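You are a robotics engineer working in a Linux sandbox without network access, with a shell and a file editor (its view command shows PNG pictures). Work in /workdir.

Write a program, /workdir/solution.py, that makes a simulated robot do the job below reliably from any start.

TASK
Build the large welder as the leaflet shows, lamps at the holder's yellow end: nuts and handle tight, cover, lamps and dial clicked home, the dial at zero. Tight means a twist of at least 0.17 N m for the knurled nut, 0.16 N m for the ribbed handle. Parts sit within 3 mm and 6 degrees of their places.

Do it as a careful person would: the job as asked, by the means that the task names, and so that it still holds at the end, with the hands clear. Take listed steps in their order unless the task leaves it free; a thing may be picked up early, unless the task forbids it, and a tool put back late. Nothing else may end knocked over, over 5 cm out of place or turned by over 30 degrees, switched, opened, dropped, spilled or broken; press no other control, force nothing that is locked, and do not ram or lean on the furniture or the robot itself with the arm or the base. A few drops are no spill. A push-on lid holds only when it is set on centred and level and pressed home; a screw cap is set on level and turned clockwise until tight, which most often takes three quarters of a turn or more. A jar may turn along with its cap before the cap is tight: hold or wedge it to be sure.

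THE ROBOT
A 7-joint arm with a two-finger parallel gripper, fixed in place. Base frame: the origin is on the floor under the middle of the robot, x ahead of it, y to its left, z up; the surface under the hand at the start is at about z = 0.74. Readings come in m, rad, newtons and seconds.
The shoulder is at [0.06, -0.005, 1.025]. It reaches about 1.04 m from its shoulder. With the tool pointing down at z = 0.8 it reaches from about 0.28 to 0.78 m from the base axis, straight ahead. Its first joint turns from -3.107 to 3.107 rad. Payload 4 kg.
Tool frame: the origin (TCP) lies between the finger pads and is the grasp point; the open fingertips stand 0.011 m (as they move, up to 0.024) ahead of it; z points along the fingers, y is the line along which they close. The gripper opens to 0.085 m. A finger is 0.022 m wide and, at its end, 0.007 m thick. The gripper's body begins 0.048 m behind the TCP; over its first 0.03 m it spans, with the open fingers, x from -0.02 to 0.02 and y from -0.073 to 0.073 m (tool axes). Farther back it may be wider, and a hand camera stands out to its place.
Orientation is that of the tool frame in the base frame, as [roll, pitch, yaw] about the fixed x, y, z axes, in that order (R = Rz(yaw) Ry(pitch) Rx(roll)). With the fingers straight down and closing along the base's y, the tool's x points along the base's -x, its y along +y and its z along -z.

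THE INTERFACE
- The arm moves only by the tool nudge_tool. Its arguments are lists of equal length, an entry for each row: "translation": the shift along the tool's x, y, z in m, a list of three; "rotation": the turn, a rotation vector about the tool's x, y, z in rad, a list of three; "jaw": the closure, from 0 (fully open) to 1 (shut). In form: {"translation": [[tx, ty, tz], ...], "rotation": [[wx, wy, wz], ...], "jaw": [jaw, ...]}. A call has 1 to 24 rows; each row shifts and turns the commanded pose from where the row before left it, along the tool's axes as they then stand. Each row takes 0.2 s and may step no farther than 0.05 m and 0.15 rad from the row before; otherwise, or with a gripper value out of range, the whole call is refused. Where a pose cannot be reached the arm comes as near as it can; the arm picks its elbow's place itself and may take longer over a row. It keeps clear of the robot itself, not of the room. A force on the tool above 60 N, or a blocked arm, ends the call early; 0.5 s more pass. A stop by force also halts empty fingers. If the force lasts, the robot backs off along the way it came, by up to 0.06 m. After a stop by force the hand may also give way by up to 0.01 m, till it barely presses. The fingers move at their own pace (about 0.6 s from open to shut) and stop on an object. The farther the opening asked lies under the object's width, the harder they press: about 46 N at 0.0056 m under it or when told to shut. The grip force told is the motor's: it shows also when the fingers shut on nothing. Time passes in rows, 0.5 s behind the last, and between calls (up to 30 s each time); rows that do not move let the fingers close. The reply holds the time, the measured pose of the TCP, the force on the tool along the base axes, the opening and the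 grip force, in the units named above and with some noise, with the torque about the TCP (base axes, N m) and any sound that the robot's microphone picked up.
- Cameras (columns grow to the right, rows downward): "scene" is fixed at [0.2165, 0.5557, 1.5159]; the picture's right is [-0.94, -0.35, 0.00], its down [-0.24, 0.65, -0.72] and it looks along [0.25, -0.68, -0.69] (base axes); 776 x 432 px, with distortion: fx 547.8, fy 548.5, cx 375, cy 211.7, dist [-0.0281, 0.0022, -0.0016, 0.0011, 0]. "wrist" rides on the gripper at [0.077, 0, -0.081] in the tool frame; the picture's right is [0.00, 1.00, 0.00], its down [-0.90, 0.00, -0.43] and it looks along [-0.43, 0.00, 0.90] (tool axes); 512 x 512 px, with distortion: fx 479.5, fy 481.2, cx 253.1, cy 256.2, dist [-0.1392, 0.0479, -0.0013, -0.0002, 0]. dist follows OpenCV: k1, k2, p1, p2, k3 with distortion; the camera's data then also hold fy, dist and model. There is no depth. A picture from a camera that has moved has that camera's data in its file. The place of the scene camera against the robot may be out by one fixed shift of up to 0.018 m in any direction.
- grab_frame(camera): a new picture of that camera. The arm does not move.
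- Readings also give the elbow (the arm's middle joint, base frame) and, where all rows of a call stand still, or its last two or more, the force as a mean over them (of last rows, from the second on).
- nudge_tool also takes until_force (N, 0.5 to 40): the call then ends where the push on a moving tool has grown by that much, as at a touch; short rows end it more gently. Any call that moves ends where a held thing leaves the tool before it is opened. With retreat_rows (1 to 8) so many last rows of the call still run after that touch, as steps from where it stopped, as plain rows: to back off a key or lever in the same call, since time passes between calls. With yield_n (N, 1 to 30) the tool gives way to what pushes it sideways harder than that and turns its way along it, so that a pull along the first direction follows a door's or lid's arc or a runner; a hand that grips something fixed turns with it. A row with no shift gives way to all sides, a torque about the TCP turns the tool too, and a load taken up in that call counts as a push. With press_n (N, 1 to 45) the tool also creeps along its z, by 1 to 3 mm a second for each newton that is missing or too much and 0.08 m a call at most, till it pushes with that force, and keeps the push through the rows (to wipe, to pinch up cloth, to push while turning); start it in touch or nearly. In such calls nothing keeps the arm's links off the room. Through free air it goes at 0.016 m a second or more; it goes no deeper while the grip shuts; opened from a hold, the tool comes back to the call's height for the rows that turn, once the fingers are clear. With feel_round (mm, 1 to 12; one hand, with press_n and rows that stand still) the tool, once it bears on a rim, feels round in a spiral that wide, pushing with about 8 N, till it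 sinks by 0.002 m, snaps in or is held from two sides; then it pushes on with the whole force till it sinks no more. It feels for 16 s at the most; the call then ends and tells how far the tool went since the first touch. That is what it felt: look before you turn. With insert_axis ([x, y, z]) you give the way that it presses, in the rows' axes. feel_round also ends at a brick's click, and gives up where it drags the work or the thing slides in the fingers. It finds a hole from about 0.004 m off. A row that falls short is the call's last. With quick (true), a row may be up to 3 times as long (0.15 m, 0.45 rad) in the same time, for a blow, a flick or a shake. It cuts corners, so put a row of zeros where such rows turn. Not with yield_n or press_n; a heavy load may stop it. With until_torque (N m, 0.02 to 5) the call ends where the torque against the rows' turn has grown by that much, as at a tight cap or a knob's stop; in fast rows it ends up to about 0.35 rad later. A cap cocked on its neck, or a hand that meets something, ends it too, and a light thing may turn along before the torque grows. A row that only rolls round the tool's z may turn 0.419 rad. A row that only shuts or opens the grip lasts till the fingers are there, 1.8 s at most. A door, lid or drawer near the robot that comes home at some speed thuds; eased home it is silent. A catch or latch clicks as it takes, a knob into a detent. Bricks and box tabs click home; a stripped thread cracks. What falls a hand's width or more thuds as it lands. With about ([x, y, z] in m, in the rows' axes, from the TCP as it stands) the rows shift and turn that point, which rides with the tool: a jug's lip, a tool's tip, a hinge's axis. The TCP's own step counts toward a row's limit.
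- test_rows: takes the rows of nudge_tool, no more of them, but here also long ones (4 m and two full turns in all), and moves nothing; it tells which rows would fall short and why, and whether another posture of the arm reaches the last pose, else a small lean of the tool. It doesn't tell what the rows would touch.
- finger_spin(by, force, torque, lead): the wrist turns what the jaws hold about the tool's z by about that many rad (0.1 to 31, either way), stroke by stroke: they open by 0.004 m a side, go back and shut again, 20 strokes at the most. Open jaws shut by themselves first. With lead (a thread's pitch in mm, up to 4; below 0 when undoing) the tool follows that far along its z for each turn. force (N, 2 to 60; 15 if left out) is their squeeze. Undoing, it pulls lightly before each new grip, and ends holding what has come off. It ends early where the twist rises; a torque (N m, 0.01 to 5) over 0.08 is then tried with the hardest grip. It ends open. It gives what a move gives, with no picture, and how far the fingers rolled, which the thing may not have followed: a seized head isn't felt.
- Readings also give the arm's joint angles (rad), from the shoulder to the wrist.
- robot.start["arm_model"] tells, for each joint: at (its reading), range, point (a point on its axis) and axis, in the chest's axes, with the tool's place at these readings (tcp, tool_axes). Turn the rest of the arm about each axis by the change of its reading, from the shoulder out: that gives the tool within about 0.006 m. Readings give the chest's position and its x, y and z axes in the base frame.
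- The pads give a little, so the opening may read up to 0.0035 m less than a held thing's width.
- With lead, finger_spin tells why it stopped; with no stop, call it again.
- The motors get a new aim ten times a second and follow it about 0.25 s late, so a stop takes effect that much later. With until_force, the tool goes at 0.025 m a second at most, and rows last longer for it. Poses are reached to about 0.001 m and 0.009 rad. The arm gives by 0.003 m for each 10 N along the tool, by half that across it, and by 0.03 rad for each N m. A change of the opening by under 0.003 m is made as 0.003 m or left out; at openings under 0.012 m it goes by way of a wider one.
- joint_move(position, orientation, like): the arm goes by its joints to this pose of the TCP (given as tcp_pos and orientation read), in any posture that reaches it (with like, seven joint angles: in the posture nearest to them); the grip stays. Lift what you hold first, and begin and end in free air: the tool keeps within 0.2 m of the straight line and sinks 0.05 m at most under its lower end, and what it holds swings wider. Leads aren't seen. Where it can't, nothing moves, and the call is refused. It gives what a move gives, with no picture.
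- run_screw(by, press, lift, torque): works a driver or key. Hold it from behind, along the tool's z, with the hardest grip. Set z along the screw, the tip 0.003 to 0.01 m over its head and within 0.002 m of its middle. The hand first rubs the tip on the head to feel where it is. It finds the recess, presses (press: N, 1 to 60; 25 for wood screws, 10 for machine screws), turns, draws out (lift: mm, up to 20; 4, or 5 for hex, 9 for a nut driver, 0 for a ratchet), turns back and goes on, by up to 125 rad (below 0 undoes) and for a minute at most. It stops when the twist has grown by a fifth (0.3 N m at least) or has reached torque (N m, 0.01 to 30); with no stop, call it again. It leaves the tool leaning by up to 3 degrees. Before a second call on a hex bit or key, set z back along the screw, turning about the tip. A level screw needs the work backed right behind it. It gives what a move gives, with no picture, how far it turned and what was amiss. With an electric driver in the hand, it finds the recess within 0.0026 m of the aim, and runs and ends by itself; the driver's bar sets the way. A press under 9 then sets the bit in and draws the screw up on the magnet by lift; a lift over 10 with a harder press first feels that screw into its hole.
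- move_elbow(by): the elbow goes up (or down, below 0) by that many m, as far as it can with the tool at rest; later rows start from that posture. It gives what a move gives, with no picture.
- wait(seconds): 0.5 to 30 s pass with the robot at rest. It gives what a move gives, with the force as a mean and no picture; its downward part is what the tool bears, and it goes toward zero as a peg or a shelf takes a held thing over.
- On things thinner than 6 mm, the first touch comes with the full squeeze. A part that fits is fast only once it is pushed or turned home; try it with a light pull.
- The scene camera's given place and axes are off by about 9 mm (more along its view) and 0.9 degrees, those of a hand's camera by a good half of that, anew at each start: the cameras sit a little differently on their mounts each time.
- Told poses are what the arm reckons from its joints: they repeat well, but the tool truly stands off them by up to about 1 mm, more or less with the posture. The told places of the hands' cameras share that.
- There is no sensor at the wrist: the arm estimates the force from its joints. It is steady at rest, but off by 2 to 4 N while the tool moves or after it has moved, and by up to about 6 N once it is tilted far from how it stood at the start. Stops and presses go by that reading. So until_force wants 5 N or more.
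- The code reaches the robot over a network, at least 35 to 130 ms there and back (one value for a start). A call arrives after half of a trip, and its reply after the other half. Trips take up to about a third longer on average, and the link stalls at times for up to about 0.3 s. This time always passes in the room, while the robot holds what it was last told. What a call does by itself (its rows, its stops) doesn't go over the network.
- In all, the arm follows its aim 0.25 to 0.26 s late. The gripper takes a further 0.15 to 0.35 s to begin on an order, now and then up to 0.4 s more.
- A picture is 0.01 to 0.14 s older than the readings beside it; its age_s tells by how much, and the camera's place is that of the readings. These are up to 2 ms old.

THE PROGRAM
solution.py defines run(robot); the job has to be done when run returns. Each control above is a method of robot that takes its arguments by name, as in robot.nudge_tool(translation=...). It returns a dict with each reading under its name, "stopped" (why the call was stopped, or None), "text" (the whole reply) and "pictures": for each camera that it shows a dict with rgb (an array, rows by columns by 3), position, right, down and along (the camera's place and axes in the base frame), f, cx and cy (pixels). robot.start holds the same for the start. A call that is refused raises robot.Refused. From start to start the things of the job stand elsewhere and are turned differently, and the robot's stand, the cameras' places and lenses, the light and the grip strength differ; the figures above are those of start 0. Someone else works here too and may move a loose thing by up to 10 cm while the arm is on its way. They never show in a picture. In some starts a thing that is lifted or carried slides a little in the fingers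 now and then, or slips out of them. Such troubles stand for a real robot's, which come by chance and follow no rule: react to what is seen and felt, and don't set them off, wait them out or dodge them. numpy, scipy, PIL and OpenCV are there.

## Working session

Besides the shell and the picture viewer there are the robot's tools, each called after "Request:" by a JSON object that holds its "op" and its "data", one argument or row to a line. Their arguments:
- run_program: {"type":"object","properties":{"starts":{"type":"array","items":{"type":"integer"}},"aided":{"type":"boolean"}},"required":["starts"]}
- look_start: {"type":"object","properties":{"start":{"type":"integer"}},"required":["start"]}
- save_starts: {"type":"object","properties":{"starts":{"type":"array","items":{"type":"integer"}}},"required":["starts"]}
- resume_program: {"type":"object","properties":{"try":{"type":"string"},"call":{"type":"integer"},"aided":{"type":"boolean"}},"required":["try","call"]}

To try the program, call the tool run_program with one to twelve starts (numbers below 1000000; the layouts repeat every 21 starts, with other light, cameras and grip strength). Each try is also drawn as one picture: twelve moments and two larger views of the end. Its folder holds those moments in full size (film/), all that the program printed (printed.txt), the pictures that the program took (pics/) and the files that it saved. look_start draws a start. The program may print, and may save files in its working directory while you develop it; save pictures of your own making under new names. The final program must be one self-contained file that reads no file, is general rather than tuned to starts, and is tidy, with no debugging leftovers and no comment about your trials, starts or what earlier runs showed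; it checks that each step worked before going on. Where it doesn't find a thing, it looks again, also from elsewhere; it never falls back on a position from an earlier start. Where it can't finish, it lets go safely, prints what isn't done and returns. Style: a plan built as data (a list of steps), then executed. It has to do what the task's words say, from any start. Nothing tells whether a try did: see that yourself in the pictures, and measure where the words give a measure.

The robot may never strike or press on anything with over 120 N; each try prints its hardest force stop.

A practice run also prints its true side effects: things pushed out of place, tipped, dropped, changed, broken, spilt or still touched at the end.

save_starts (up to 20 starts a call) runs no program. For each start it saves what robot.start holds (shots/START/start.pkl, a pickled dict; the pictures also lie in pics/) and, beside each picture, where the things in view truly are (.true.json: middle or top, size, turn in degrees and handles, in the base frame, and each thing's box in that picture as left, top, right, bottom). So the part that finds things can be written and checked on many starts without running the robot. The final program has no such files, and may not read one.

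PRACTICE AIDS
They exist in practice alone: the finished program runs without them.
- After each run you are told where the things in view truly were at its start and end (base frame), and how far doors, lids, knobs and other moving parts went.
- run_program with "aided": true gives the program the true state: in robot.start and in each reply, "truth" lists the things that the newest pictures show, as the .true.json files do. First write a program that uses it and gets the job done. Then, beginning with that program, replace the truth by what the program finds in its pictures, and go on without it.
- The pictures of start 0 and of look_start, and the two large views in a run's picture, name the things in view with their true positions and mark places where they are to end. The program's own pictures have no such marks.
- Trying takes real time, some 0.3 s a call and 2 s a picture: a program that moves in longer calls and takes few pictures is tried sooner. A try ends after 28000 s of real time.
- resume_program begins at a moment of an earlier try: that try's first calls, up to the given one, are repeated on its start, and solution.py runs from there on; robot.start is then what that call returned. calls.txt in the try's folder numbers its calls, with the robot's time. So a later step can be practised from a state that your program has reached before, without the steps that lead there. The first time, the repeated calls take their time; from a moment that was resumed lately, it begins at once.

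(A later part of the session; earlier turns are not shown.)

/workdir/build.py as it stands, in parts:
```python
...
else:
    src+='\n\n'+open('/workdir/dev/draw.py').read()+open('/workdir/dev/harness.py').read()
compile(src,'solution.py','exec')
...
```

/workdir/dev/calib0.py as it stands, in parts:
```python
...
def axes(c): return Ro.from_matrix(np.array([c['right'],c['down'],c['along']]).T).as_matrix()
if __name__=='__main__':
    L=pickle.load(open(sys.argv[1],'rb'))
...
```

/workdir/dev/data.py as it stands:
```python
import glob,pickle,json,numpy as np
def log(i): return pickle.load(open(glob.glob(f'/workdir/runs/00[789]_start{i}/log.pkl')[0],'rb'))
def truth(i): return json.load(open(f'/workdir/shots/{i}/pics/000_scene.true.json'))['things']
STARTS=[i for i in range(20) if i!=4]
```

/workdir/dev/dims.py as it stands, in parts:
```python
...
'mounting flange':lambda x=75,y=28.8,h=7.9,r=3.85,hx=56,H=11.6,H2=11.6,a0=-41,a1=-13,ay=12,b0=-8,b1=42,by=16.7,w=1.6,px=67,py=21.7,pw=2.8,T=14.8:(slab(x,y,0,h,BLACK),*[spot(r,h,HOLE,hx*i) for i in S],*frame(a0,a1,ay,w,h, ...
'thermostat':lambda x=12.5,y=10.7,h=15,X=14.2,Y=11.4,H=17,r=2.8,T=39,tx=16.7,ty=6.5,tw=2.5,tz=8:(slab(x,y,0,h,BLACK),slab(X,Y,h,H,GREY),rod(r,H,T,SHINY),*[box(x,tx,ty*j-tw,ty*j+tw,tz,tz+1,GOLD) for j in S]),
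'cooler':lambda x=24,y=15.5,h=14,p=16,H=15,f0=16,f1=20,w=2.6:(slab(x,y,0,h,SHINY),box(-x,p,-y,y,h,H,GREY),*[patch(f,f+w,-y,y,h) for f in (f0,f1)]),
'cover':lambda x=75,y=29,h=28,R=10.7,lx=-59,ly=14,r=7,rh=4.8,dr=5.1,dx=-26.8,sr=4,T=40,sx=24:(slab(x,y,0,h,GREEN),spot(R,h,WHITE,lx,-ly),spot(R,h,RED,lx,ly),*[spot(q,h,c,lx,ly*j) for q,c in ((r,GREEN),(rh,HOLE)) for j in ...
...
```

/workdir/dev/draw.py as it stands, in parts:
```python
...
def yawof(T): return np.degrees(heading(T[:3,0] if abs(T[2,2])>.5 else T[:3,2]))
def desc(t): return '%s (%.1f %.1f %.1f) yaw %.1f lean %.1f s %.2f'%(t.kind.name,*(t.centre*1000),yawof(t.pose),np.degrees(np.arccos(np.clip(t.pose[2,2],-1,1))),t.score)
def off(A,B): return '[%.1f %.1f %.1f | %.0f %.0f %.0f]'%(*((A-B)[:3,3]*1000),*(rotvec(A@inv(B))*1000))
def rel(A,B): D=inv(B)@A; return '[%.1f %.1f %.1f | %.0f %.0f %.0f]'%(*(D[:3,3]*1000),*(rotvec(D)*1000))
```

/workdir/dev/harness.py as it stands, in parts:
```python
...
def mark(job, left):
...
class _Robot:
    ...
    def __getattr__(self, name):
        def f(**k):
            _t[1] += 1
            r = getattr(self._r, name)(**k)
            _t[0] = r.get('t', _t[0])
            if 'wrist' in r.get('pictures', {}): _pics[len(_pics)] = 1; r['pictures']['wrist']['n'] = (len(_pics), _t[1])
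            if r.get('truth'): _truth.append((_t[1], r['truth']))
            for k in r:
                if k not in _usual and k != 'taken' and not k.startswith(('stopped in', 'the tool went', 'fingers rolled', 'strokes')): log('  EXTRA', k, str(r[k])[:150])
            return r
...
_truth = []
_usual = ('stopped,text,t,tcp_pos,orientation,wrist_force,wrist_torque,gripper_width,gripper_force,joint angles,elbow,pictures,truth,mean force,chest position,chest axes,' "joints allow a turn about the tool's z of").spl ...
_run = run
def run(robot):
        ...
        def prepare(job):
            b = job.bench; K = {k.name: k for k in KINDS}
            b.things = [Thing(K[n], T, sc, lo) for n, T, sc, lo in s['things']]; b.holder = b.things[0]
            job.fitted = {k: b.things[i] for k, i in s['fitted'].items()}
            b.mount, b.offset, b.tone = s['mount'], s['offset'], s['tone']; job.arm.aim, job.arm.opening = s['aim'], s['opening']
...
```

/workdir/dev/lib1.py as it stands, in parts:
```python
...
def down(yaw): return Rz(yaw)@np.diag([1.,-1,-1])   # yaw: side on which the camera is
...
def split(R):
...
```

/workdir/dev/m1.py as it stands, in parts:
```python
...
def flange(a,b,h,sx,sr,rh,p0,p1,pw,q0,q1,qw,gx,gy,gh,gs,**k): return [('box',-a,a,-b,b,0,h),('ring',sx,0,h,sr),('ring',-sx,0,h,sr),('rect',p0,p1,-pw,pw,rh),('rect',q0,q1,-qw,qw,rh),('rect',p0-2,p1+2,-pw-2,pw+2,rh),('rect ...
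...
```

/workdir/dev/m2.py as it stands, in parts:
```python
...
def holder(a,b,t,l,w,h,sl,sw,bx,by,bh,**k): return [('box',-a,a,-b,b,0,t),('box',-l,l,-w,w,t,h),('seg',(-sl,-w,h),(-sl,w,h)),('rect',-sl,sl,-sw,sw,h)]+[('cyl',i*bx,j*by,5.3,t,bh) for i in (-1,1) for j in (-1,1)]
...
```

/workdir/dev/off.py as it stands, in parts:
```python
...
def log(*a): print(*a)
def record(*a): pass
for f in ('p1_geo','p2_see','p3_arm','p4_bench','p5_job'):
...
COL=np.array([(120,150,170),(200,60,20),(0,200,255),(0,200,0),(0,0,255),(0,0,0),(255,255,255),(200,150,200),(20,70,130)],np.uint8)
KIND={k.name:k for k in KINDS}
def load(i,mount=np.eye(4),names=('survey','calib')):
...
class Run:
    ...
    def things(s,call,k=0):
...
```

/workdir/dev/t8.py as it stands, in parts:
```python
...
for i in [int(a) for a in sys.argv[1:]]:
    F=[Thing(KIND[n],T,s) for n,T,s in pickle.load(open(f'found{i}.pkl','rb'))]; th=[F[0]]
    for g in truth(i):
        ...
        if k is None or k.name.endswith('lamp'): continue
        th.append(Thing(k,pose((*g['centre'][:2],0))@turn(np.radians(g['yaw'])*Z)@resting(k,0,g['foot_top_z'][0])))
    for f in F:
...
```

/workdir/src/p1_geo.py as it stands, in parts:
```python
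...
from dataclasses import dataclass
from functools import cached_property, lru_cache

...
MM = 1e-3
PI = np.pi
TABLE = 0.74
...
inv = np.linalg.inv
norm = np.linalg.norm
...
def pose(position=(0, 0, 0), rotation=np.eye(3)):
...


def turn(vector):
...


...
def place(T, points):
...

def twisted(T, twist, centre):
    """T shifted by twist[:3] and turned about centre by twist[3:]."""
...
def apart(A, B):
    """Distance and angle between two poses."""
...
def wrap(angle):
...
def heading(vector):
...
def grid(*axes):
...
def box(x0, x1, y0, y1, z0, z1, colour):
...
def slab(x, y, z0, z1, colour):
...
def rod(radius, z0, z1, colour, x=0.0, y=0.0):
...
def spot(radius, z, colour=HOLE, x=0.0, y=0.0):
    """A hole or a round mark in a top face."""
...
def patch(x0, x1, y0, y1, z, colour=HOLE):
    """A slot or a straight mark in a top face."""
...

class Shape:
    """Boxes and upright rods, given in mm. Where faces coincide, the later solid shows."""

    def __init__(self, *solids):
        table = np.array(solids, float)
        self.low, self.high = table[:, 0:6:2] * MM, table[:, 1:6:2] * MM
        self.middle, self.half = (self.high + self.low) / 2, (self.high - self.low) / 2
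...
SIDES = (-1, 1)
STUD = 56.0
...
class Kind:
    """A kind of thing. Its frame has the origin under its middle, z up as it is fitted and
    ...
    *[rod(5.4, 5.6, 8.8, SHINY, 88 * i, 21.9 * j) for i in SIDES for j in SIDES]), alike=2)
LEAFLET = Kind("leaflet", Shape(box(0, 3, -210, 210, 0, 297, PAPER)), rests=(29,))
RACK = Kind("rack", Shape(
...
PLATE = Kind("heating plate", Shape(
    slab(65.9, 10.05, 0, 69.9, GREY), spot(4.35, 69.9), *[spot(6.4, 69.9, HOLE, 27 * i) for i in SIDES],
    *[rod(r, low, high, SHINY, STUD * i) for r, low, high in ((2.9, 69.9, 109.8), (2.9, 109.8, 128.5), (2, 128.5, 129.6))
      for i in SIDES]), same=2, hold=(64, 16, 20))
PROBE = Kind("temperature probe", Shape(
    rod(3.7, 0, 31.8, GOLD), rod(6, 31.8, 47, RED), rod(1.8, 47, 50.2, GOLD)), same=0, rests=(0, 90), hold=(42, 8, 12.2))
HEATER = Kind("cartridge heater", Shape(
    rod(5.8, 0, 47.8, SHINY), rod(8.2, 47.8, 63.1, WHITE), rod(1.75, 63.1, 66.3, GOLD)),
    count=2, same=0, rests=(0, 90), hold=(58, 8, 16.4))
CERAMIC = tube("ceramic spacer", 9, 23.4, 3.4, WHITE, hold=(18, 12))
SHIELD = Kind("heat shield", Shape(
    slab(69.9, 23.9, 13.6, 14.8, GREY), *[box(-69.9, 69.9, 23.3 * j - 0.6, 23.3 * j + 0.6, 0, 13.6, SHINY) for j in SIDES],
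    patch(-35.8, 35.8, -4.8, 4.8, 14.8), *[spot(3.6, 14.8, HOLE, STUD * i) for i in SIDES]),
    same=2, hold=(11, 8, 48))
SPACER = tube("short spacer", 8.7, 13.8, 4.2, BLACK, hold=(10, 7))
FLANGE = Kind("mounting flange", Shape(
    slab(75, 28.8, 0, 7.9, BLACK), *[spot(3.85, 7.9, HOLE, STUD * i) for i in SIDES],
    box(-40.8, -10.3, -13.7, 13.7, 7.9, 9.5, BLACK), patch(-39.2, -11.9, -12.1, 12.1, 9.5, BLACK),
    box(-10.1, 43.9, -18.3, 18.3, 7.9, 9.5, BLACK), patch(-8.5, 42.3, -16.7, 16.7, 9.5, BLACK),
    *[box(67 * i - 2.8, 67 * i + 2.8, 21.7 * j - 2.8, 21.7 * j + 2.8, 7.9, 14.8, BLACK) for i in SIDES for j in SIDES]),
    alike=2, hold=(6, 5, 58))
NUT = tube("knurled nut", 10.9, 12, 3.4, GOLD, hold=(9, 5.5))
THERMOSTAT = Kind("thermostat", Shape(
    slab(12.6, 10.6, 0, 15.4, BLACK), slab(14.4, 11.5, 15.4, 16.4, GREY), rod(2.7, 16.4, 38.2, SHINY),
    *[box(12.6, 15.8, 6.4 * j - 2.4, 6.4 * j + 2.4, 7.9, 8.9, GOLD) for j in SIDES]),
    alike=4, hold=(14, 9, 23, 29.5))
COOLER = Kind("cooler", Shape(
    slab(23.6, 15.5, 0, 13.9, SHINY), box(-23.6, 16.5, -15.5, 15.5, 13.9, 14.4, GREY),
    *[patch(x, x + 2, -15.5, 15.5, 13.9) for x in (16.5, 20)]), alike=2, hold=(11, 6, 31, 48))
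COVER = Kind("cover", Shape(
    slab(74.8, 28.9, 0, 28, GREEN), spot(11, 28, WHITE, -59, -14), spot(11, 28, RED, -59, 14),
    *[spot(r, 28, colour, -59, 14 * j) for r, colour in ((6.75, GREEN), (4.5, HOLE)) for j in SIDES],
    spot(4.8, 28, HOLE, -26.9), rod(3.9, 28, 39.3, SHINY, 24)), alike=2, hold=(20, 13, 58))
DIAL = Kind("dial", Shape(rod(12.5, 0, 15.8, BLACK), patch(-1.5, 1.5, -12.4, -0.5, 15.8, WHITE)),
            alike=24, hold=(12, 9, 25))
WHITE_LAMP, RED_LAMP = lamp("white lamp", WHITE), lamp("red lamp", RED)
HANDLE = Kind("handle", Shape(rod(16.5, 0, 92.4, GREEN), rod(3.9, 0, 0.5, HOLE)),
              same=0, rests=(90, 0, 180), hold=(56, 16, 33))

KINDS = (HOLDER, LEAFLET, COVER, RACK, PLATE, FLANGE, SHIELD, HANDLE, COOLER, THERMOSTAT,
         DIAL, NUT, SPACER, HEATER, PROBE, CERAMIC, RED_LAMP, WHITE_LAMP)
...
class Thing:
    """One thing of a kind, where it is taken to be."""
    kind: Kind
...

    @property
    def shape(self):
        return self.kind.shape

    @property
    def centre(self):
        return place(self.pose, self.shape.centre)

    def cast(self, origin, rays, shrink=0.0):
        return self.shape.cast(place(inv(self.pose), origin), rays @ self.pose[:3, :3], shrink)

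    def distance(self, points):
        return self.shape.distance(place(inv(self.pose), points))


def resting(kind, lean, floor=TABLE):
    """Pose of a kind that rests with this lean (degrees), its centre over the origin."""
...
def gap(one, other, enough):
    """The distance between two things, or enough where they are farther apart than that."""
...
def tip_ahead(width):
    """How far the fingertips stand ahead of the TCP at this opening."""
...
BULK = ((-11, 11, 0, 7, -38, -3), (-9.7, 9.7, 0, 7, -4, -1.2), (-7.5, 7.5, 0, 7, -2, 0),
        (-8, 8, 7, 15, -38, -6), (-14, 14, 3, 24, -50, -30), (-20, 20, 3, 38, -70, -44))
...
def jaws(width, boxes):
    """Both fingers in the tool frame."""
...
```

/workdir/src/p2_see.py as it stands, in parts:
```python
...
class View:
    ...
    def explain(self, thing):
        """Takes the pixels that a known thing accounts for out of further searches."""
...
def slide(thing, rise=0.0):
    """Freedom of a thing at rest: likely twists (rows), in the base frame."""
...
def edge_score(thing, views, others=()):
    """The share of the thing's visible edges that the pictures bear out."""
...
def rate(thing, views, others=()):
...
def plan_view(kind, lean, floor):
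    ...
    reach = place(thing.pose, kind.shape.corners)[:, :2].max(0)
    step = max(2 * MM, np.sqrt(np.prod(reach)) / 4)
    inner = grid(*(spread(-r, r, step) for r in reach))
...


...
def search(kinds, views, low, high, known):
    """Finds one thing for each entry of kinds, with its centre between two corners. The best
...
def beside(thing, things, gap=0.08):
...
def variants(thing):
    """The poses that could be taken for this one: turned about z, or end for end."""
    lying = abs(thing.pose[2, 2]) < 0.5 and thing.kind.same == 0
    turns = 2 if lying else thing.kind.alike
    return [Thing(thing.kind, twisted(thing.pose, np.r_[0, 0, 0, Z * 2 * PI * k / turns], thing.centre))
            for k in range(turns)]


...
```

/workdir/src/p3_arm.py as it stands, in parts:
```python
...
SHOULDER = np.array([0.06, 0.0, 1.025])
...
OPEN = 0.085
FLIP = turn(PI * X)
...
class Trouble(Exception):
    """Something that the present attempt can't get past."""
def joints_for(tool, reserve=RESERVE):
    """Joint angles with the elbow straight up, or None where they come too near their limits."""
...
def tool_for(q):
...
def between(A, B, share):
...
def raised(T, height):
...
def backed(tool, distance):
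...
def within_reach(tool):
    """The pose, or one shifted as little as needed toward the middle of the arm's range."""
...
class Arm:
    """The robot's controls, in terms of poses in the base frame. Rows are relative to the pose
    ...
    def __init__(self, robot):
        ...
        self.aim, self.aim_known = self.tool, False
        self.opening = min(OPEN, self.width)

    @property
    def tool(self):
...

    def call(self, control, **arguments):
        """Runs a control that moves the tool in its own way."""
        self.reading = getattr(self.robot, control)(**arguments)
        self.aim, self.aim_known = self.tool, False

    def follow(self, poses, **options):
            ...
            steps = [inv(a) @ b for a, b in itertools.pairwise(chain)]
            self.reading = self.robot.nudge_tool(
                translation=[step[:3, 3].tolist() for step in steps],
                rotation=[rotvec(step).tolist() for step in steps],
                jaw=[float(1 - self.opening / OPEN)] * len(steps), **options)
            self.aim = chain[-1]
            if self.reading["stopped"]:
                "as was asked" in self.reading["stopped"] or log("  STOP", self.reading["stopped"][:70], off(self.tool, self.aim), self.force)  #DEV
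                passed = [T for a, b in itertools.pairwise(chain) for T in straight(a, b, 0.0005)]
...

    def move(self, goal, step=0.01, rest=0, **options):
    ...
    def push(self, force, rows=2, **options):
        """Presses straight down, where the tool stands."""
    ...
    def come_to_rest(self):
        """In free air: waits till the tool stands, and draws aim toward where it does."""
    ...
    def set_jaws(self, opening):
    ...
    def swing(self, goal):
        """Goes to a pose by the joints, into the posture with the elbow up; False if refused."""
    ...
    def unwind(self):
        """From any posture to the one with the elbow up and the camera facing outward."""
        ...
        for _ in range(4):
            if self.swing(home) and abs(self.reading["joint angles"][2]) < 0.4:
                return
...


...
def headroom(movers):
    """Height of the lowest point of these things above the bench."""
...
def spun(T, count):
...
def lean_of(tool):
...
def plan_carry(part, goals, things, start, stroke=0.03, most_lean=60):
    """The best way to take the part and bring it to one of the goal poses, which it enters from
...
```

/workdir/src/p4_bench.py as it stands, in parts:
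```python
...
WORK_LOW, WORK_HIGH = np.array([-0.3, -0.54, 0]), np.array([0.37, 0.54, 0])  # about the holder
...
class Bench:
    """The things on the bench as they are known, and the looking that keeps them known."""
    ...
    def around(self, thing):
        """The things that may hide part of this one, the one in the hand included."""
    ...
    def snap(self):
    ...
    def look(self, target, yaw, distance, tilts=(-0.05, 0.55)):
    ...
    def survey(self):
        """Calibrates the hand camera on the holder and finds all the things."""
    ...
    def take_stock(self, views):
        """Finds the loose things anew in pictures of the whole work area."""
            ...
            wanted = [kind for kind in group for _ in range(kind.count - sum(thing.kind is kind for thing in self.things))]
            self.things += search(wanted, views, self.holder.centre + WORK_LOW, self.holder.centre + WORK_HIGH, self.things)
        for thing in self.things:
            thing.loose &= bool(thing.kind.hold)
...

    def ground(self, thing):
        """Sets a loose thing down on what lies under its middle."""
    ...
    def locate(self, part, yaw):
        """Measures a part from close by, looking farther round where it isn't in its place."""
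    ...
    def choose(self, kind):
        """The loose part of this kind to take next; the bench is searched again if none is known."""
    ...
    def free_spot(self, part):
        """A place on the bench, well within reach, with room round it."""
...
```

View /workdir/view/a.png

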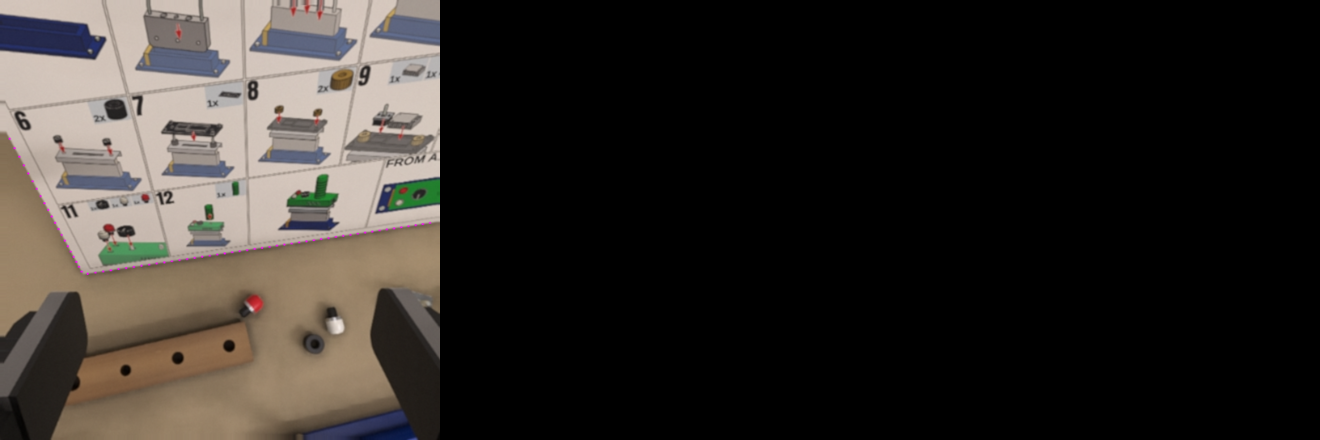

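```bash
cd /workdir && python3 - <<'E'
import re
def sub(f,a,b,n=1):
    s=open(f).read(); assert s.count(a)>=1,(f,a); open(f,'w').write(s.replace(a,b) if n==0 else s.replace(a,b,n))
g='src/p1_geo.py'
sub(g,'''class Shape:
''','''def pocket(x0, x1, y):
    """The walls round a pocket of the flange."""
    w, z = 1.5, (7.8, 11.5, BLACK)
    return (box(x0 - w, x0, -y - w, y + w, *z), box(x1, x1 + w, -y - w, y + w, *z),
            box(x0 - w, x1 + w, y, y + w, *z), box(x0 - w, x1 + w, -y - w, -y, *z))


class Shape:
''')
s=open(g).read()
i=s.index('FLANGE = Kind'); j=s.index('NUT = tube')
s=s[:i]+'''FLANGE = Kind("mounting flange", Shape(
    slab(75, 28.85, 0, 7.8, BLACK), *[spot(3.85, 7.8, HOLE, STUD * i) for i in SIDES],
    *pocket(-40.9, -12.9, 12), *pocket(-8, 42, 16.55),
    *[box(67 * i - 2.8, 67 * i + 2.8, 21.9 * j - 2.8, 21.9 * j + 2.8, 7.8, 14.7, BLACK) for i in SIDES for j in SIDES]),
    alike=2, hold=(6, 5, 58))
'''+s[j:]
i=s.index('THERMOSTAT = Kind'); j=s.index('COOLER = Kind')
s=s[:i]+'''THERMOSTAT = Kind("thermostat", Shape(
    slab(12.7, 10.7, 0, 15.4, BLACK), slab(14.4, 11.4, 15.4, 16.4, GREY), rod(2.6, 16.4, 38.3, SHINY),
    rod(4.8, 16.4, 19, SHINY), patch(-11.5, 11.5, -10, -7.5, 16.4, GREY),
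    *[box(12.7, 16.4, 6.1 * j - 2.4, 6.1 * j + 2.4, 6.7, 7.7, GOLD) for j in SIDES]),
    alike=4, hold=(14, 8, 23, 29.5))
'''+s[j:]
s=s.replace('''HANDLE = Kind("handle", Shape(rod(16.5, 0, 92.4, GREEN), rod(3.9, 0, 0.5, HOLE)),
              same=0, rests=(90, 0, 180), hold=(56, 16, 33))''','''HANDLE = Kind("handle", Shape(
    rod(16.5, 0, 92.4, GREEN), rod(3.9, 0, 0.5, GREEN), *[spot(16.5, 14.2 + 12 * k, GREEN) for k in range(6)]),
    same=0, rests=(90, 0, 180), hold=(56, 16, 33))''')
s=s.replace('''rests=(29,))''','''rests=(30,))
STAND = Kind("leaflet's stand", Shape(box(3, 192, -213, 213, 0, 3, PAPER)))''')
open(g,'w').write(s)
p='src/p2_see.py'
sub(p,"step = max(2 * MM, np.sqrt(np.prod(reach)) / 4)","step = np.clip(np.sqrt(np.prod(reach)) / 4, 2 * MM, 10 * MM)")
sub(p,'''    lying = abs(thing.pose[2, 2]) < 0.5 and thing.kind.same == 0
    turns = 2 if lying else thing.kind.alike
    return [Thing(thing.kind, twisted(thing.pose, np.r_[0, 0, 0, Z * 2 * PI * k / turns], thing.centre))
            for k in range(turns)]
''','''    kind, lying = thing.kind, abs(thing.pose[2, 2]) < 0.5
    axis, turns = (Z, 2) if lying else (Y, 2) if 180 in kind.rests else (Z, kind.alike)
    return [Thing(kind, twisted(thing.pose, np.r_[0, 0, 0, axis * 2 * PI * k / turns], thing.centre)) for k in range(turns)]
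''')
b='src/p4_bench.py'
sub(b,'''            self.things += search(wanted, views, self.holder.centre + WORK_LOW, self.holder.centre + WORK_HIGH, self.things)
''','''            found = search(wanted, views, self.holder.centre + WORK_LOW, self.holder.centre + WORK_HIGH, self.things)
            stands = [Thing(STAND, thing.pose @ inv(turn(np.radians(LEAFLET.rests[0]) * Y)))
                      for thing in found if thing.kind is LEAFLET]
            for view, stand in itertools.product(views, stands):
                view.explain(stand)
            self.things += found + stands
''')
sub('dev/off.py',"KIND={k.name:k for k in KINDS}","KIND={k.name:k for k in KINDS+(STAND,)}")
sub('dev/harness.py',"for k in KINDS}","for k in KINDS + (STAND,)}")
E
cd dev; export OMP_NUM_THREADS=1 OPENBLAS_NUM_THREADS=1
python3 - <<'E'
s=open('dims.py').read()
i=s.index("'thermostat'"); j=s.index("'cooler'")
s=s[:i]+"""'thermostat':lambda x=12.7,y=10.7,h=15.4,X=14.4,Y=11.4,H=16.4,r=2.6,T=38.3,tx=16.4,ty=6.1,tw=2.4,tz=6.7,cr=4.8,ch=19,t0=-10,t1=-7.5:(slab(x,y,0,h,BLACK),slab(X,Y,h,H,GREY),rod(r,H,T,SHINY),rod(cr,H,ch,SHINY),patch(-11.5,11.5,t0,t1,H,GREY),*[box(x,tx,ty*j-tw,ty*j+tw,tz,tz+1,GOLD) for j in S]),
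"""+s[j:]
open('dims.py','w').write(s)
E
LOOSE=1 ONLY="thermostat" python3 ba.py 013_7 013_4 013_3 013_0 2>&1 | grep "^thermo"
cat > t26.py <<'E'
# offline re-run of take_stock on a run's survey pictures
from off import *
class A: pass
for name in sys.argv[1:]:
    r=Run(name.replace('_','_start')); n0=len([q for q in r.rec if not q['things']]); V=[r.view(q['n'][1]) for q in r.rec[:n0]]
    b=Bench(None); b.holder=r.things(r.rec[n0]['n'][1])[0]; b.things=[b.holder]; t0=time.time()
    import off as O; O.log=lambda *a:None
    b.take_stock(V); known=b.things; s=int(name.split('_')[1])
    miss=[k.name for k in KINDS if sum(t.kind is k for t in known)<k.count]
    print(name,'%.0fs'%(time.time()-t0),'MISS',miss,' '.join('%s %.2f'%(t.kind.name[:7],t.score) for t in known[1:] if 0<t.score<.56), [desc(t)[8:] for t in known if t.kind is LEAFLET])
    for g in truth(s%21) if s<20 else []:
        c=np.array(g['centre']); k=min(known,key=lambda k:norm(k.centre-c)); d=(k.centre-c)*1000
        dy=abs(wrap(np.radians(g['yaw']-yawof(k.pose))*max(1,k.kind.same)))*(k.kind.same>0)
        if norm(d)>2.6 or k.kind.name.split()[-1] not in g['name'] or dy>.1: print('    ',g['name'],c*1000,g['yaw'],g['tilt'],'->',desc(k))
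    pickle.dump([(k.kind.name,k.pose,k.score) for k in known],open(f'found{s}.pkl','wb'))
E
(python3 t26.py 013_0 013_3 013_4 > /tmp/a.txt &  python3 t26.py 013_7 013_8 012_11 > /tmp/b.txt; wait); cat /tmp/a.txt /tmp/b.txt
```

```text
thermostat 0.71 x=12.76 y=11.02 h=15.71 X=14.43 Y=11.40 H=15.95 r=2.58 T=37.67 tx=16.34 ty=6.07 tw=2.41 tz=5.78 cr=4.84 ch=18.01 t0=-9.66 t1=-7.26
013_0 27s MISS []  ['(889.9 -145.7 869.4) yaw -0.5 lean 30.0 s 0.78']
013_3 27s MISS []  ['(861.3 -92.5 869.4) yaw -0.3 lean 30.0 s 0.81']
013_4 27s MISS [] ceramic 0.53 ['(833.6 -221.9 869.4) yaw -4.1 lean 30.0 s 0.82']
013_7 25s MISS []  ['(854.9 -248.8 872.4) yaw 1.2 lean 30.0 s 0.77']
013_8 26s MISS []  ['(856.9 -245.6 872.2) yaw -0.7 lean 30.0 s 0.82']
     red panel lamp [734. -88. 748.] 124.0 90 -> rack (675.2 -40.5 752.5) yaw -90.0 lean 0.0 s 0.89
012_11 27s MISS [] ceramic 0.45 ['(853.0 -189.8 872.6) yaw -0.1 lean 30.0 s 0.80']
     finned cooler [ 417. -179.  748.] -70.0 0 -> cooler (414.7 -172.2 747.2) yaw 110.2 lean 0.0 s 0.63
```

```bash
cd /workdir && grep -h STOP runs/013_start[37]/log.txt | cut -c1-170; python3 - <<'E'
def sub(f,a,b,n=1):
    s=open(f).read(); assert s.count(a)>=1,(f,a); open(f,'w').write(s.replace(a,b,n))
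g='src/p1_geo.py'
sub(g,'''slab(12.7, 10.7, 0, 15.4, BLACK), slab(14.4, 11.4, 15.4, 16.4, GREY), rod(2.6, 16.4, 38.3, SHINY),
    rod(4.8, 16.4, 19, SHINY), patch(-11.5, 11.5, -10, -7.5, 16.4, GREY),
    *[box(12.7, 16.4, 6.1 * j - 2.4, 6.1 * j + 2.4, 6.7, 7.7, GOLD) for j in SIDES]),''','''slab(12.8, 11, 0, 15.4, BLACK), slab(14.4, 11.4, 15.4, 16.2, GREY), rod(2.6, 16.2, 38, SHINY),
    rod(4.85, 16.2, 18.1, SHINY), patch(-11.5, 11.5, -9.7, -7.3, 16.2, GREY),
    *[box(12.8, 16.4, 6.1 * j - 2.4, 6.1 * j + 2.4, 5.6, 6.6, GOLD) for j in SIDES]),''')
a='src/p3_arm.py'
sub(a,'''        self.opening = min(OPEN, self.width)

''','''        self.opening, self.clicked = min(OPEN, self.width), False

''')
sub(a,'''    def call(self, control, **arguments):
        """Runs a control that moves the tool in its own way."""
        self.reading = getattr(self.robot, control)(**arguments)
''','''    @property
    def stopped(self):
        return self.reading["stopped"] or ""

    def read(self, reply):
        self.reading = reply
        self.clicked |= any(sound in str(reply.get("heard")) for sound in ("snap", "click"))

    def call(self, control, **arguments):
        """Runs a control that moves the tool in its own way."""
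        self.read(getattr(self.robot, control)(**arguments))
''')
sub(a,'''            self.reading = self.robot.nudge_tool(''','''            self.read(self.robot.nudge_tool(''')
sub(a,'''* len(steps), **options)
''','''* len(steps), **options))
''')
sub(a,'''            if self.reading["stopped"]:
''','''            if self.stopped:
''')
E
cat > src/p5_job.py <<'E'


# ---------------------------------------------------------------- the job

@dataclass
class Step:
    """A part goes to its seat, given in mm in the frame of a thing fitted before it (but centred
    on axis, if that names one), and is guided over the last stroke mm. One that is then clicked
    home, or screwed to a twist in N m, first stands about proud mm above its seat."""
    name: str
    kind: Kind
    base: str
    seat: tuple
    stroke: float
    proud: float = 0.0
    click: bool = False
    twist: float = 0.0
    axis: str = ""


PLAN = [
    Step("plate", PLATE, "holder", (0, 0, 8), 28),
    Step("probe", PROBE, "plate", (0, 0, 38), 32),
    Step("first heater", HEATER, "plate", (-27, 0, 22), 48),
    Step("second heater", HEATER, "plate", (27, 0, 22), 48),
    Step("first ceramic spacer", CERAMIC, "plate", (-STUD, 0, 70), 60),
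    Step("second ceramic spacer", CERAMIC, "plate", (STUD, 0, 70), 60),
    Step("heat shield", SHIELD, "plate", (0, 0, 81), 36),
    Step("first short spacer", SPACER, "plate", (-STUD, 0, 96), 34),
    Step("second short spacer", SPACER, "plate", (STUD, 0, 96), 34),
    Step("flange", FLANGE, "plate", (0, 0, 110), 20),
    Step("first nut", NUT, "plate", (-STUD, 0, 118), 12, proud=6, twist=0.17),
    Step("second nut", NUT, "plate", (STUD, 0, 118), 12, proud=6, twist=0.17),
    Step("thermostat", THERMOSTAT, "flange", (-26.9, 0, 8), 4),
    Step("cooler", COOLER, "flange", (17, 0, 8), 4),
    Step("cover", COVER, "flange", (0, 0, 8), 38, proud=1.5, click=True),
    Step("dial", DIAL, "cover", (-26.9, 0, 28), 11, proud=1.5, click=True, axis="thermostat"),
    Step("white lamp", WHITE_LAMP, "cover", (-59, -14, 18.9), 9.1, proud=1.5, click=True),
    Step("red lamp", RED_LAMP, "cover", (-59, 14, 18.9), 9.1, proud=1.5, click=True),
    Step("handle", HANDLE, "cover", (24, 0, 28), 12, proud=6, twist=0.16),
]
BASES = {name for step in PLAN for name in (step.base, step.axis)}
TWIST_MARGIN = 1.45


class Hand:
    """Takes things, carries them and puts them down."""

    def __init__(self, arm, bench):
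        self.arm, self.bench, self.grip = arm, bench, None

    def plan(self, part, goals, stroke=0.03, most_lean=60):
        return plan_carry(part, goals, self.bench.others(part), self.arm.aim, stroke, most_lean)

    def grasp(self, part, tool, grip):
        """Checks once more that the part is there, and grips it."""
        arm, bench = self.arm, self.bench
        arm.opening = grip.opening
        bench.go(backed(tool, 0.045))
        view, others = bench.snap(), bench.around(part)
        seen = rate(fit(part, [view], None, others), [view], others)
        log("  last %.2f" % seen.score, off(seen.pose, part.pose), "lean %.0f" % lean_of(tool))  #DEV
        if seen.score < 0.6 * part.score or apart(seen.pose, part.pose)[0] > 0.004:
            raise Trouble(f"the {part.kind.name} has moved")
        tool = between(part.pose, seen.pose, 0.6) @ inv(part.pose) @ tool
        arm.move(backed(tool, 0.025), 0.01)
        if not any(arm.move(tool, 0.004, rest=1, until_force=9) for _ in range(2)):
            arm.move(backed(tool, 0.045))
            raise Trouble(f"something is in the way of the {part.kind.name}")
        self.grip = grip
        arm.set_jaws(0)
        log("  gripped %.1f/%.1f %.0fN" % (arm.width * 1000, grip.width * 1000, arm.reading["gripper_force"]), off(arm.tool, tool))  #DEV
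        if not -0.004 < arm.width - grip.width < 0.003:
            self.let_go()
            raise Trouble(f"the {part.kind.name} isn't gripped as planned")
        bench.things.remove(part)
        bench.load = Thing(part.kind, pose((inv(arm.tool) @ tool)[:3, 3] * (1, 0, 1)) @ inv(grip.tool))
        self.study_load(bench.snap())

    def lift(self):
        above = raised(self.arm.aim, 0.03)
        if not self.arm.move(above, 0.006):
            self.expect_load()
            if not self.arm.move(above, 0.006):
                raise Trouble(f"the {self.bench.load.kind.name} doesn't come up")

    def study_load(self, view):
        """Measures how the part sits between the fingers. If it slides, that is mostly up or down."""
        load, tool = self.bench.load, view.tool
        held, fingers = Thing(load.kind, tool @ load.pose), [Thing(jaws(round(view.width, 3), BULK), tool)]
        ways = np.zeros((4, 6))
        ways[0, :3], ways[1, :3], ways[2, :3], ways[3, 3:] = tool[:3, 0], tool[:3, 1], Z, tool[:3, 1]
        seen = fit(held, [view], ways[:3] * [[0.0003], [0.0001], [0.0008 * bool(load.score)]], fingers)
        score = edge_score(seen, [view], fingers)
        log("  hand", off(inv(tool) @ seen.pose, load.pose).split("|")[0], "e %.2f" % score)  #DEV
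        if load.score and (score < 0.85 * load.score or norm(seen.centre - held.centre) > 0.0012):
            guesses = [Thing(load.kind, twisted(held.pose, np.array([x, 0, z, pitch]) @ ways, tool[:3, 3]))
                       for x, z, pitch in grid((0, -0.003, 0.003), (0, -0.004), (0, -0.12, 0.12))]
            options = [fit(guess, [view], ways * [[0.001], [0.0001], [0.003], [0.08]], fingers) for guess in guesses]
            best = max(options, key=lambda option: edge_score(option, [view], fingers) - 8 * norm(option.centre - held.centre))
            log("  SLID?", off(inv(tool) @ best.pose, load.pose), "e %.2f was %.2f" % (edge_score(best, [view], fingers), load.score))  #DEV
            if edge_score(best, [view], fingers) > score + 0.04:
                seen, score = best, edge_score(best, [view], fingers)
        load.pose, load.score = inv(tool) @ seen.pose, score

    def aim_for(self, goal):
        """The tool's pose that brings the held part to the goal."""
        load = self.bench.load
        if load.kind.same == 0:
            goal = goal @ turn(heading((inv(goal) @ self.arm.aim @ load.pose)[:, 0]) * Z)
        return goal @ inv(load.pose)

    def lower(self, target, beyond):
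        """Goes down to beyond the target or till something bears; gives the height left."""
        arm, short = self.arm, np.inf
        for _ in range(3):
            before = short
            through = arm.move(raised(target, -beyond), 0.002, rest=1, until_force=8)
            self.expect_load()
            short = arm.tool[2, 3] - target[2, 3]
            if through or short < 0.0015 or short > before - 0.001:
                break
        log("  down %.1f" % (short * 1000), off(arm.tool, target), arm.force)  #DEV
        return short

    def holds(self):
        return self.arm.width > self.grip.width - 0.005 and "left the tool" not in self.arm.stopped

    def expect_load(self):
        if not self.holds():
            raise Trouble(f"the {self.bench.load.kind.name} slipped out of the fingers")

    def let_go(self):
        """Opens the fingers and draws them back; a held part stays where it is."""
        arm, bench = self.arm, self.bench
        if bench.load:
            bench.things.append(Thing(bench.load.kind, arm.tool @ bench.load.pose, SURE_SCORE))
            bench.load = None
        arm.set_jaws(self.grip.opening)
        arm.move(backed(arm.aim, 0.045), 0.008, rest=1)
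        arm.come_to_rest()
        return bench.things[-1]

    def set_down(self, goal):
        bench = self.bench
        bench.go(raised(goal, 0.02) @ inv(bench.load.pose))
        self.study_load(bench.snap())
        target = self.aim_for(goal)
        self.arm.move(raised(target, 0.007), 0.005)
        self.lower(target, 0.0015)
        bench.ground(self.let_go())

    def stage(self, part, will_do=bool):
        """Moves a part to a free place, in a pose that will do or in one that leads there."""
        kind, spot = part.kind, pose(self.bench.free_spot(part))
        rests = [Thing(kind, T @ resting(kind, lean)) for lean in kind.rests if lean != 180 for T in spun(spot, 12)]
        for _ in range(3):
            good = list(filter(will_do, rests))
            rests = [rest for rest in rests if rest not in good]
            goals = [T for rest in good for T in spun(rest.pose, 1 if kind.same else 2)]
            plan = self.plan(part, goals)
            if plan:
                log("  STAGE", desc(Thing(part.kind, plan[2])))  #DEV
                self.grasp(part, *plan[:2])
                self.lift()
                self.set_down(plan[2])
                return True
            will_do = partial(self.plan, goals=goals)
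        return False

    def free_up(self, part, will_do):
        """Does something about a part that can't be fitted from where it is."""
        bench = self.bench
        if self.stage(part, will_do):
            return
        for other in sorted(beside(part, bench.things, 0.04), key=lambda other: gap(part, other, 0.05)):
            if other.loose and bench.locate(other, heading(other.centre - SHOULDER)) and self.stage(other):
                return
        raise Trouble(f"the {part.kind.name} can't be gripped where it is")

    def recover(self):
        """Gets back to an empty hand, clear of the work."""
        arm, bench = self.arm, self.bench
        if bench.load and not self.holds():
            lost = Thing(bench.load.kind, arm.tool @ bench.load.pose, SURE_SCORE)
            lost.pose = pose(lost.centre * (1, 1, 0)) @ turn(heading(lost.pose[:3, 0]) * Z) @ resting(lost.kind, 0)
            bench.things.append(lost)
            bench.load, arm.opening = None, self.grip.opening
        arm.move(within_reach(raised(arm.aim, np.clip(TABLE + 0.32 - arm.aim[2, 3], 0, 0.06))), 0.008, rest=2)
        arm.come_to_rest()
        if bench.load:
            held = Thing(bench.load.kind, arm.aim @ bench.load.pose)
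            lean = min(held.kind.rests, key=lambda lean: abs(np.cos(np.radians(lean)) - held.pose[2, 2]))
            rest = pose(bench.free_spot(held)) @ turn(heading(held.pose[:3, 2 if lean == 90 else 0]) * Z) @ resting(held.kind, lean)
            self.set_down(min(spun(rest, 24), key=lambda T: apart(T, held.pose)[1]))


class Job:
    """Carries out the steps of the plan."""

    def __init__(self, robot):
        self.arm = Arm(robot)
        self.bench = Bench(self.arm)
        self.hand = Hand(self.arm, self.bench)
        self.fitted = {}

    def prepare(self):
        self.arm.unwind()
        self.bench.survey()
        self.fitted["holder"] = self.bench.holder

    def seat(self, step):
        seat = self.fitted[step.base].pose @ pose(np.array(step.seat) * MM)
        if step.axis:
            seat[:2, 3] = self.fitted[step.axis].pose[:2, 3]
        return seat

    def sits(self, step, part, height):
        """Whether the part is on its seat, the right way round and no more than height above it."""
        error = inv(self.seat(step)) @ part.pose
        askew = abs(wrap(heading(error[:, 0]) * step.kind.same)) / max(1, step.kind.same)
        return norm(error[:2, 3]) < 0.0028 and abs(error[2, 3]) < height and error[2, 2] > 0.99 and askew < 0.09

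    def plan(self, step, part):
        goals = spun(raised(self.seat(step), step.proud * MM * bool(step.twist)), step.kind.same or 24)
        return self.hand.plan(part, goals, step.stroke * MM + 0.01, 0 if step.twist else 60)

    def insert(self, step, goal):
        """Lines the held part up over its seat and lowers it in."""
        arm, bench, hand = self.arm, self.bench, self.hand
        base, stroke = self.fitted[step.base], step.stroke * MM
        seat = inv(base.pose) @ raised(goal, (self.seat(step) - goal)[2, 3])
        enough = (step.proud + min(3, (step.stroke - step.proud) / 2)) * MM
        for _ in range(3):
            bench.go(raised(base.pose @ seat, stroke + 0.015) @ inv(bench.load.pose))
            for height in (0.007, 0.003):
                view, others = bench.snap(), bench.around(base)
                hand.study_load(view)
                fits = [fit(base, [view], share * slide(base), others, blurs)
                        for share, blurs in ((0.01, (1.5, 1, 0.8)), (0.05, (5, 4, 3, 2, 1.5, 1, 0.8)))]
                seen = fits[int(edge_score(fits[1], [view], others) > edge_score(fits[0], [view], others) + 0.03)]
                log("  base", off(seen.pose @ seat, base.pose @ seat), "wide" * (seen is fits[1]), "arm", off(view.tool, arm.aim))  #DEV
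                target = hand.aim_for(seen.pose @ seat)
                arm.move(raised(target, stroke + height), 0.004, rest=2)
                arm.come_to_rest()
            short = hand.lower(target, 0.002)
            if short > enough:
                bench.snap()  #DEV
                arm.push(10, feel_round=2)
                short = arm.tool[2, 3] - target[2, 3]
                log("  FELT", off(arm.tool, target), arm.force, arm.stopped[:50])  #DEV
            bench.snap()  #DEV
            hand.expect_load()
            if short < enough or arm.clicked:
                return
            arm.move(raised(arm.aim, stroke + 0.01 - short), 0.004, rest=2)
            arm.come_to_rest()
        raise Trouble(f"the {step.name} doesn't go in")

    def screw(self, step):
        """Spins the held part down its thread; True once it bears the twist."""
        arm = self.arm
        for _ in range(6):
            arm.call("finger_spin", by=20, lead=0.15, torque=TWIST_MARGIN * step.twist, force=20)
            log("  spin", arm.reading["fingers rolled"], arm.stopped, arm.tool[2, 3], arm.reading["wrist_torque"])  #DEV
            if "torque asked" in arm.stopped:
                log("   ", arm.reading["text"][:400].replace("\n", " | "))  #DEV
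                return True
        return False

    def click(self, step, part):
        """Presses the part with the closed fingertips, harder and harder; True once it has clicked."""
        arm, bench = self.arm, self.bench
        seat = self.seat(step)
        top = place(seat, (0, 0, 0.028 if part.kind is COVER else part.shape.corners[-1, 2]))
        tool = pose(top) @ turn(heading(seat[:3, 1]) * Z) @ FLIP @ pose(-tip_ahead(0) * Z)
        arm.opening = 0
        bench.go(raised(tool, 0.014))
        arm.move(raised(tool, -0.001), 0.002, until_force=7)
        log("  touch %.1f" % ((arm.tool - tool)[2, 3] * 1000))  #DEV
        for force in (15, 25, 35, 45):
            done = arm.clicked
            arm.push(force, rows=5)
            log("  press %d %.1f" % (force, (arm.tool - tool)[2, 3] * 1000), arm.force, arm.stopped)  #DEV
            if done:
                break
        arm.move(raised(tool, 0.03), 0.008, rest=2)
        arm.come_to_rest()
        return arm.clicked

    def inspect(self, step, part):
        """Measures the work anew, from the bottom up, and the part on it; True if that is in its place."""
        bench, done = self.bench, [step for step in PLAN if step.name in self.fitted]
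        self.arm.opening, part.pose = 0.07, self.seat(step)
        middle = bench.holder.centre * (1, 1, 0) + part.centre * Z
        views = bench.look(middle, heading(bench.holder.pose[:3, 1]), 0.19 + 0.5 * part.shape.corners[-1, 2])
        seats = [inv(self.fitted[earlier.base].pose) @ self.fitted[earlier.name].pose for earlier in done]
        for earlier, seat in zip(done, seats):
            thing = self.fitted[earlier.name]
            thing.pose = self.fitted[earlier.base].pose @ seat
            if earlier.name in BASES:
                seen = fit(thing, views, 0.05 * slide(thing), bench.around(thing), blurs=(4, 3, 2, 1.5, 1, 0.8, 0.8))
                log("  rebase", earlier.name, off(seen.pose, thing.pose))  #DEV
                thing.pose = seen.pose
        part.pose, others = self.seat(step), bench.around(part)
        options = [rate(fit(option, views, slide(part, 0.004), others), views, others) for option in variants(part)[:4]]
        seen = max(options, key=lambda option: option.score + 0.04 * (option is options[0]))
        log("  check", np.array([100 * option.score for option in options]), rel(seen.pose, self.seat(step)))  #DEV
        in_place = seen.score > LEAST_SCORE and self.sits(step, seen, 0.0022)
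        part.pose = fit(part, views, None, others).pose if in_place else seen.pose
        return in_place

    def attempt(self, step):
        """One go at a step; False where it only got the part into a better place."""
        arm, bench, hand = self.arm, self.bench, self.hand
        if abs(arm.reading["joint angles"][2]) > 0.6:
            bench.go(within_reach(raised(arm.aim, max(0, 1.08 - arm.aim[2, 3]))))
            arm.swing(arm.aim)
        arm.opening = 0.07
        part = bench.choose(step.kind)
        plan = self.plan(step, part)
        if not bench.locate(part, heading(plan[0][:3, 0] if plan else part.centre - SHOULDER)):
            raise Trouble(f"the {part.kind.name} isn't to be found")
        seated, firm = arm.clicked or self.sits(step, part, step.proud * MM + 0.002), True
        if step.twist or not seated:
            plan = self.plan(step, part)
            if plan is None:
                hand.free_up(part, partial(self.plan, step))
                return False
            hand.grasp(part, *plan[:2])
            if not seated:
                hand.lift()
                self.insert(step, plan[2])
            firm = not step.twist or self.screw(step)
            part = hand.let_go()
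        if step.click:
            firm = self.click(step, part)
        if not self.inspect(step, part):
            raise Trouble(f"the {step.name} isn't in its place")
        if not firm:
            raise Trouble(f"the {step.name} isn't fast")
        part.loose, self.fitted[step.name] = False, part
        return True

    def carry_out(self, step):
        troubles, self.arm.clicked = [], False
        for _ in range(9):
            try:
                if troubles or self.bench.load:
                    self.hand.recover()
                if self.attempt(step):
                    return
            except Trouble as trouble:
                log("  TROUBLE", trouble)  #DEV
                troubles.append(trouble)
        raise Trouble(troubles[-1] if troubles else "no way to grip the part was found")


def run(robot):
    job, left = Job(robot), list(PLAN)
    try:
        job.prepare()
        while left:
            mark(job, left)  #DEV
            job.carry_out(left[0])
            left.pop(0)
        mark(job, left)  #DEV
    except (Trouble, robot.Refused) as trouble:
        print(f"Stopped: {trouble}. Not done: {', '.join(step.name for step in left)}.")
E
sed -i 's/from functools import cached_property, lru_cache/from functools import cached_property, lru_cache, partial/' src/p1_geo.py
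cat > dev/sim.py <<'E'
# planning-only run of the whole job on known layouts: python3 sim.py [-v] starts
import off as O
from off import *
V='-v' in sys.argv
def kind_of(n):
    for k in KINDS:
        if all(w in n for w in k.name.split()): return k
def layout(i):
    F=[Thing(KIND[n],T,s) for n,T,s in pickle.load(open(f'found{i}.pkl','rb'))]; th=[F[0]]
    for g in truth(i):
        k=kind_of(g['name'])
        if k is None or k is LEAFLET: continue
        if k.name.endswith('lamp'):
            if g['tilt']>60 and g['tilt']<120:
                f=[f for f in F if f.kind is k and norm(f.centre-g['centre'])<.01]
                th.append(f[0] if f else Thing(k,pose((*g['centre'][:2],0))@turn(np.radians(g['yaw']+180)*Z)@resting(k,90),.7))
            continue
        th.append(Thing(k,pose((*g['centre'][:2],0))@turn(np.radians(g['yaw'])*Z)@resting(k,0,g['foot_top_z'][0]),.7))
    for f in F:
        if not any(t.kind is f.kind for t in th): th.append(f)
    for t in th:
        t.loose=bool(t.kind.hold); t.score=.7
        if t.loose and abs(t.pose[2,2])<.5 and abs(headroom([t]))<.004: t.pose=raised(t.pose,-headroom([t]))
    return th
class Rob:
    Refused=KeyError
    def __init__(s): s.T=tool_for([0,.1,0,1.6,0,1.4,0]); s.w=.085; s.rows=0; s.start=s.reply()
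    def reply(s,**k): return dict(tcp_pos=s.T[:3,3],orientation=Rotation.from_matrix(s.T[:3,:3]).as_euler('xyz'),gripper_width=s.w,gripper_force=40,wrist_force=[0,0,0],wrist_torque=0,stopped=None,text='',**{'joint angles':[0]*7,'fingers rolled':0})|k
    def nudge_tool(s,translation,rotation,jaw,**k):
        for t,r in zip(translation,rotation):
            assert norm(t)<=.05 and norm(r)<=.15
            s.T=s.T@pose(t)@turn(r); s.rows+=1
            if joints_for(s.T,-.02) is None and not getattr(s,'bad',0)==s.rows-1: out.append('UNREACH')
            if joints_for(s.T,-.02) is None: s.bad=s.rows
        s.w=OPEN*(1-jaw[-1]); h=s.job.hand
        if jaw[-1]==1 and h.grip and not s.pressing: s.w=h.grip.width
        return s.reply(heard='snap' if k.get('press_n',0)>12 else None)
    def finger_spin(s,**k): return s.reply(stopped='torque asked')
class VW:
    def __init__(s,a): s.tool=a.tool; s.width=a.width; s.pose=s.tool@CAMERA
O.fit=lambda t,*a,**k: Thing(t.kind,t.pose)
def _rate(t,*a): t.score=.7; return t
O.rate=_rate; O.edge_score=lambda *a:.7
Bench.snap=lambda s:VW(s.arm); Bench.refresh=lambda *a:None; Bench.take_stock=lambda *a:None; Bench.photograph=lambda s:(0,0,0); Bench.develop=lambda *a:0
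_click=Job.click
def click(s,*a):
    s.arm.robot.pressing=True; r=_click(s,*a); s.arm.robot.pressing=False; return r
Job.click=click
out=[]; cur=['']
def lg(*a):
    s=' '.join(map(str,a)).strip()
    if s.startswith('TROUBLE'): m=cur[0]+':!'+s[8:]; m in out or out.append(m)
    elif s.startswith('STAGE'): out.append(cur[0]+':stage'+('('+s[6:10]+')' if s[6:10] not in cur[0] else ''))
    elif V and s.startswith('last') and not s.endswith(' 0'): out.append(cur[0]+':'+s.split()[-1])
O.log=lg
def simulate(th,steps=PLAN):
    r=Rob(); r.pressing=False; job=r.job=Job(r); job.bench.things=th; job.bench.holder=th[0]; job.fitted['holder']=th[0]
    for st in steps:
        cur[0]=st.name.replace('second ','2').replace('first ','1')[:7]
        try: job.carry_out(st)
        except Trouble as e:
            p=[t for t in job.bench.things if t.kind is st.kind and t.loose]; out.append('FAIL '+(desc(p[0])[:-7] if p else ''))
            if not p: break
            p[0].pose=job.seat(st); p[0].loose=False; job.fitted[st.name]=p[0]
    return job
if __name__=='__main__':
    for i in [int(a) for a in sys.argv[1:] if a!='-v']:
        out.clear(); t0=time.time(); job=simulate(layout(i)); print(i,'%.0fs'%(time.time()-t0),job.arm.robot.rows,'; '.join(out),flush=True)
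E
cd dev; export OMP_NUM_THREADS=1 OPENBLAS_NUM_THREADS=1; sed -i 's/^def record(\*a): pass/def record(*a): pass\ndef mark(*a): pass/' off.py; (python3 sim.py -v 0 3 4 > /tmp/a.txt 2>&1 &  python3 sim.py -v 7 8 11 > /tmp/b.txt 2>&1; wait); cat /tmp/a.txt /tmp/b.txt | cut -c1-700
```

```text
 503 1169   STOP stopped in row 4: the held thing left the tool; the commanded pose is  [-0.5 -0.0 -32.7 | 2 -0 -0] [-1.3 -1.3 -2.3]
 205  311   STOP stopped in row 6: the held thing left the tool; the commanded pose is  [0.4 0.2 -1.8 | 4 -3 2] [ 2.7  0.3 -0.6]
Still running in the background as job /tmp/bash_jobs.1000/348ce5a5fe52 (pid 4873).
```

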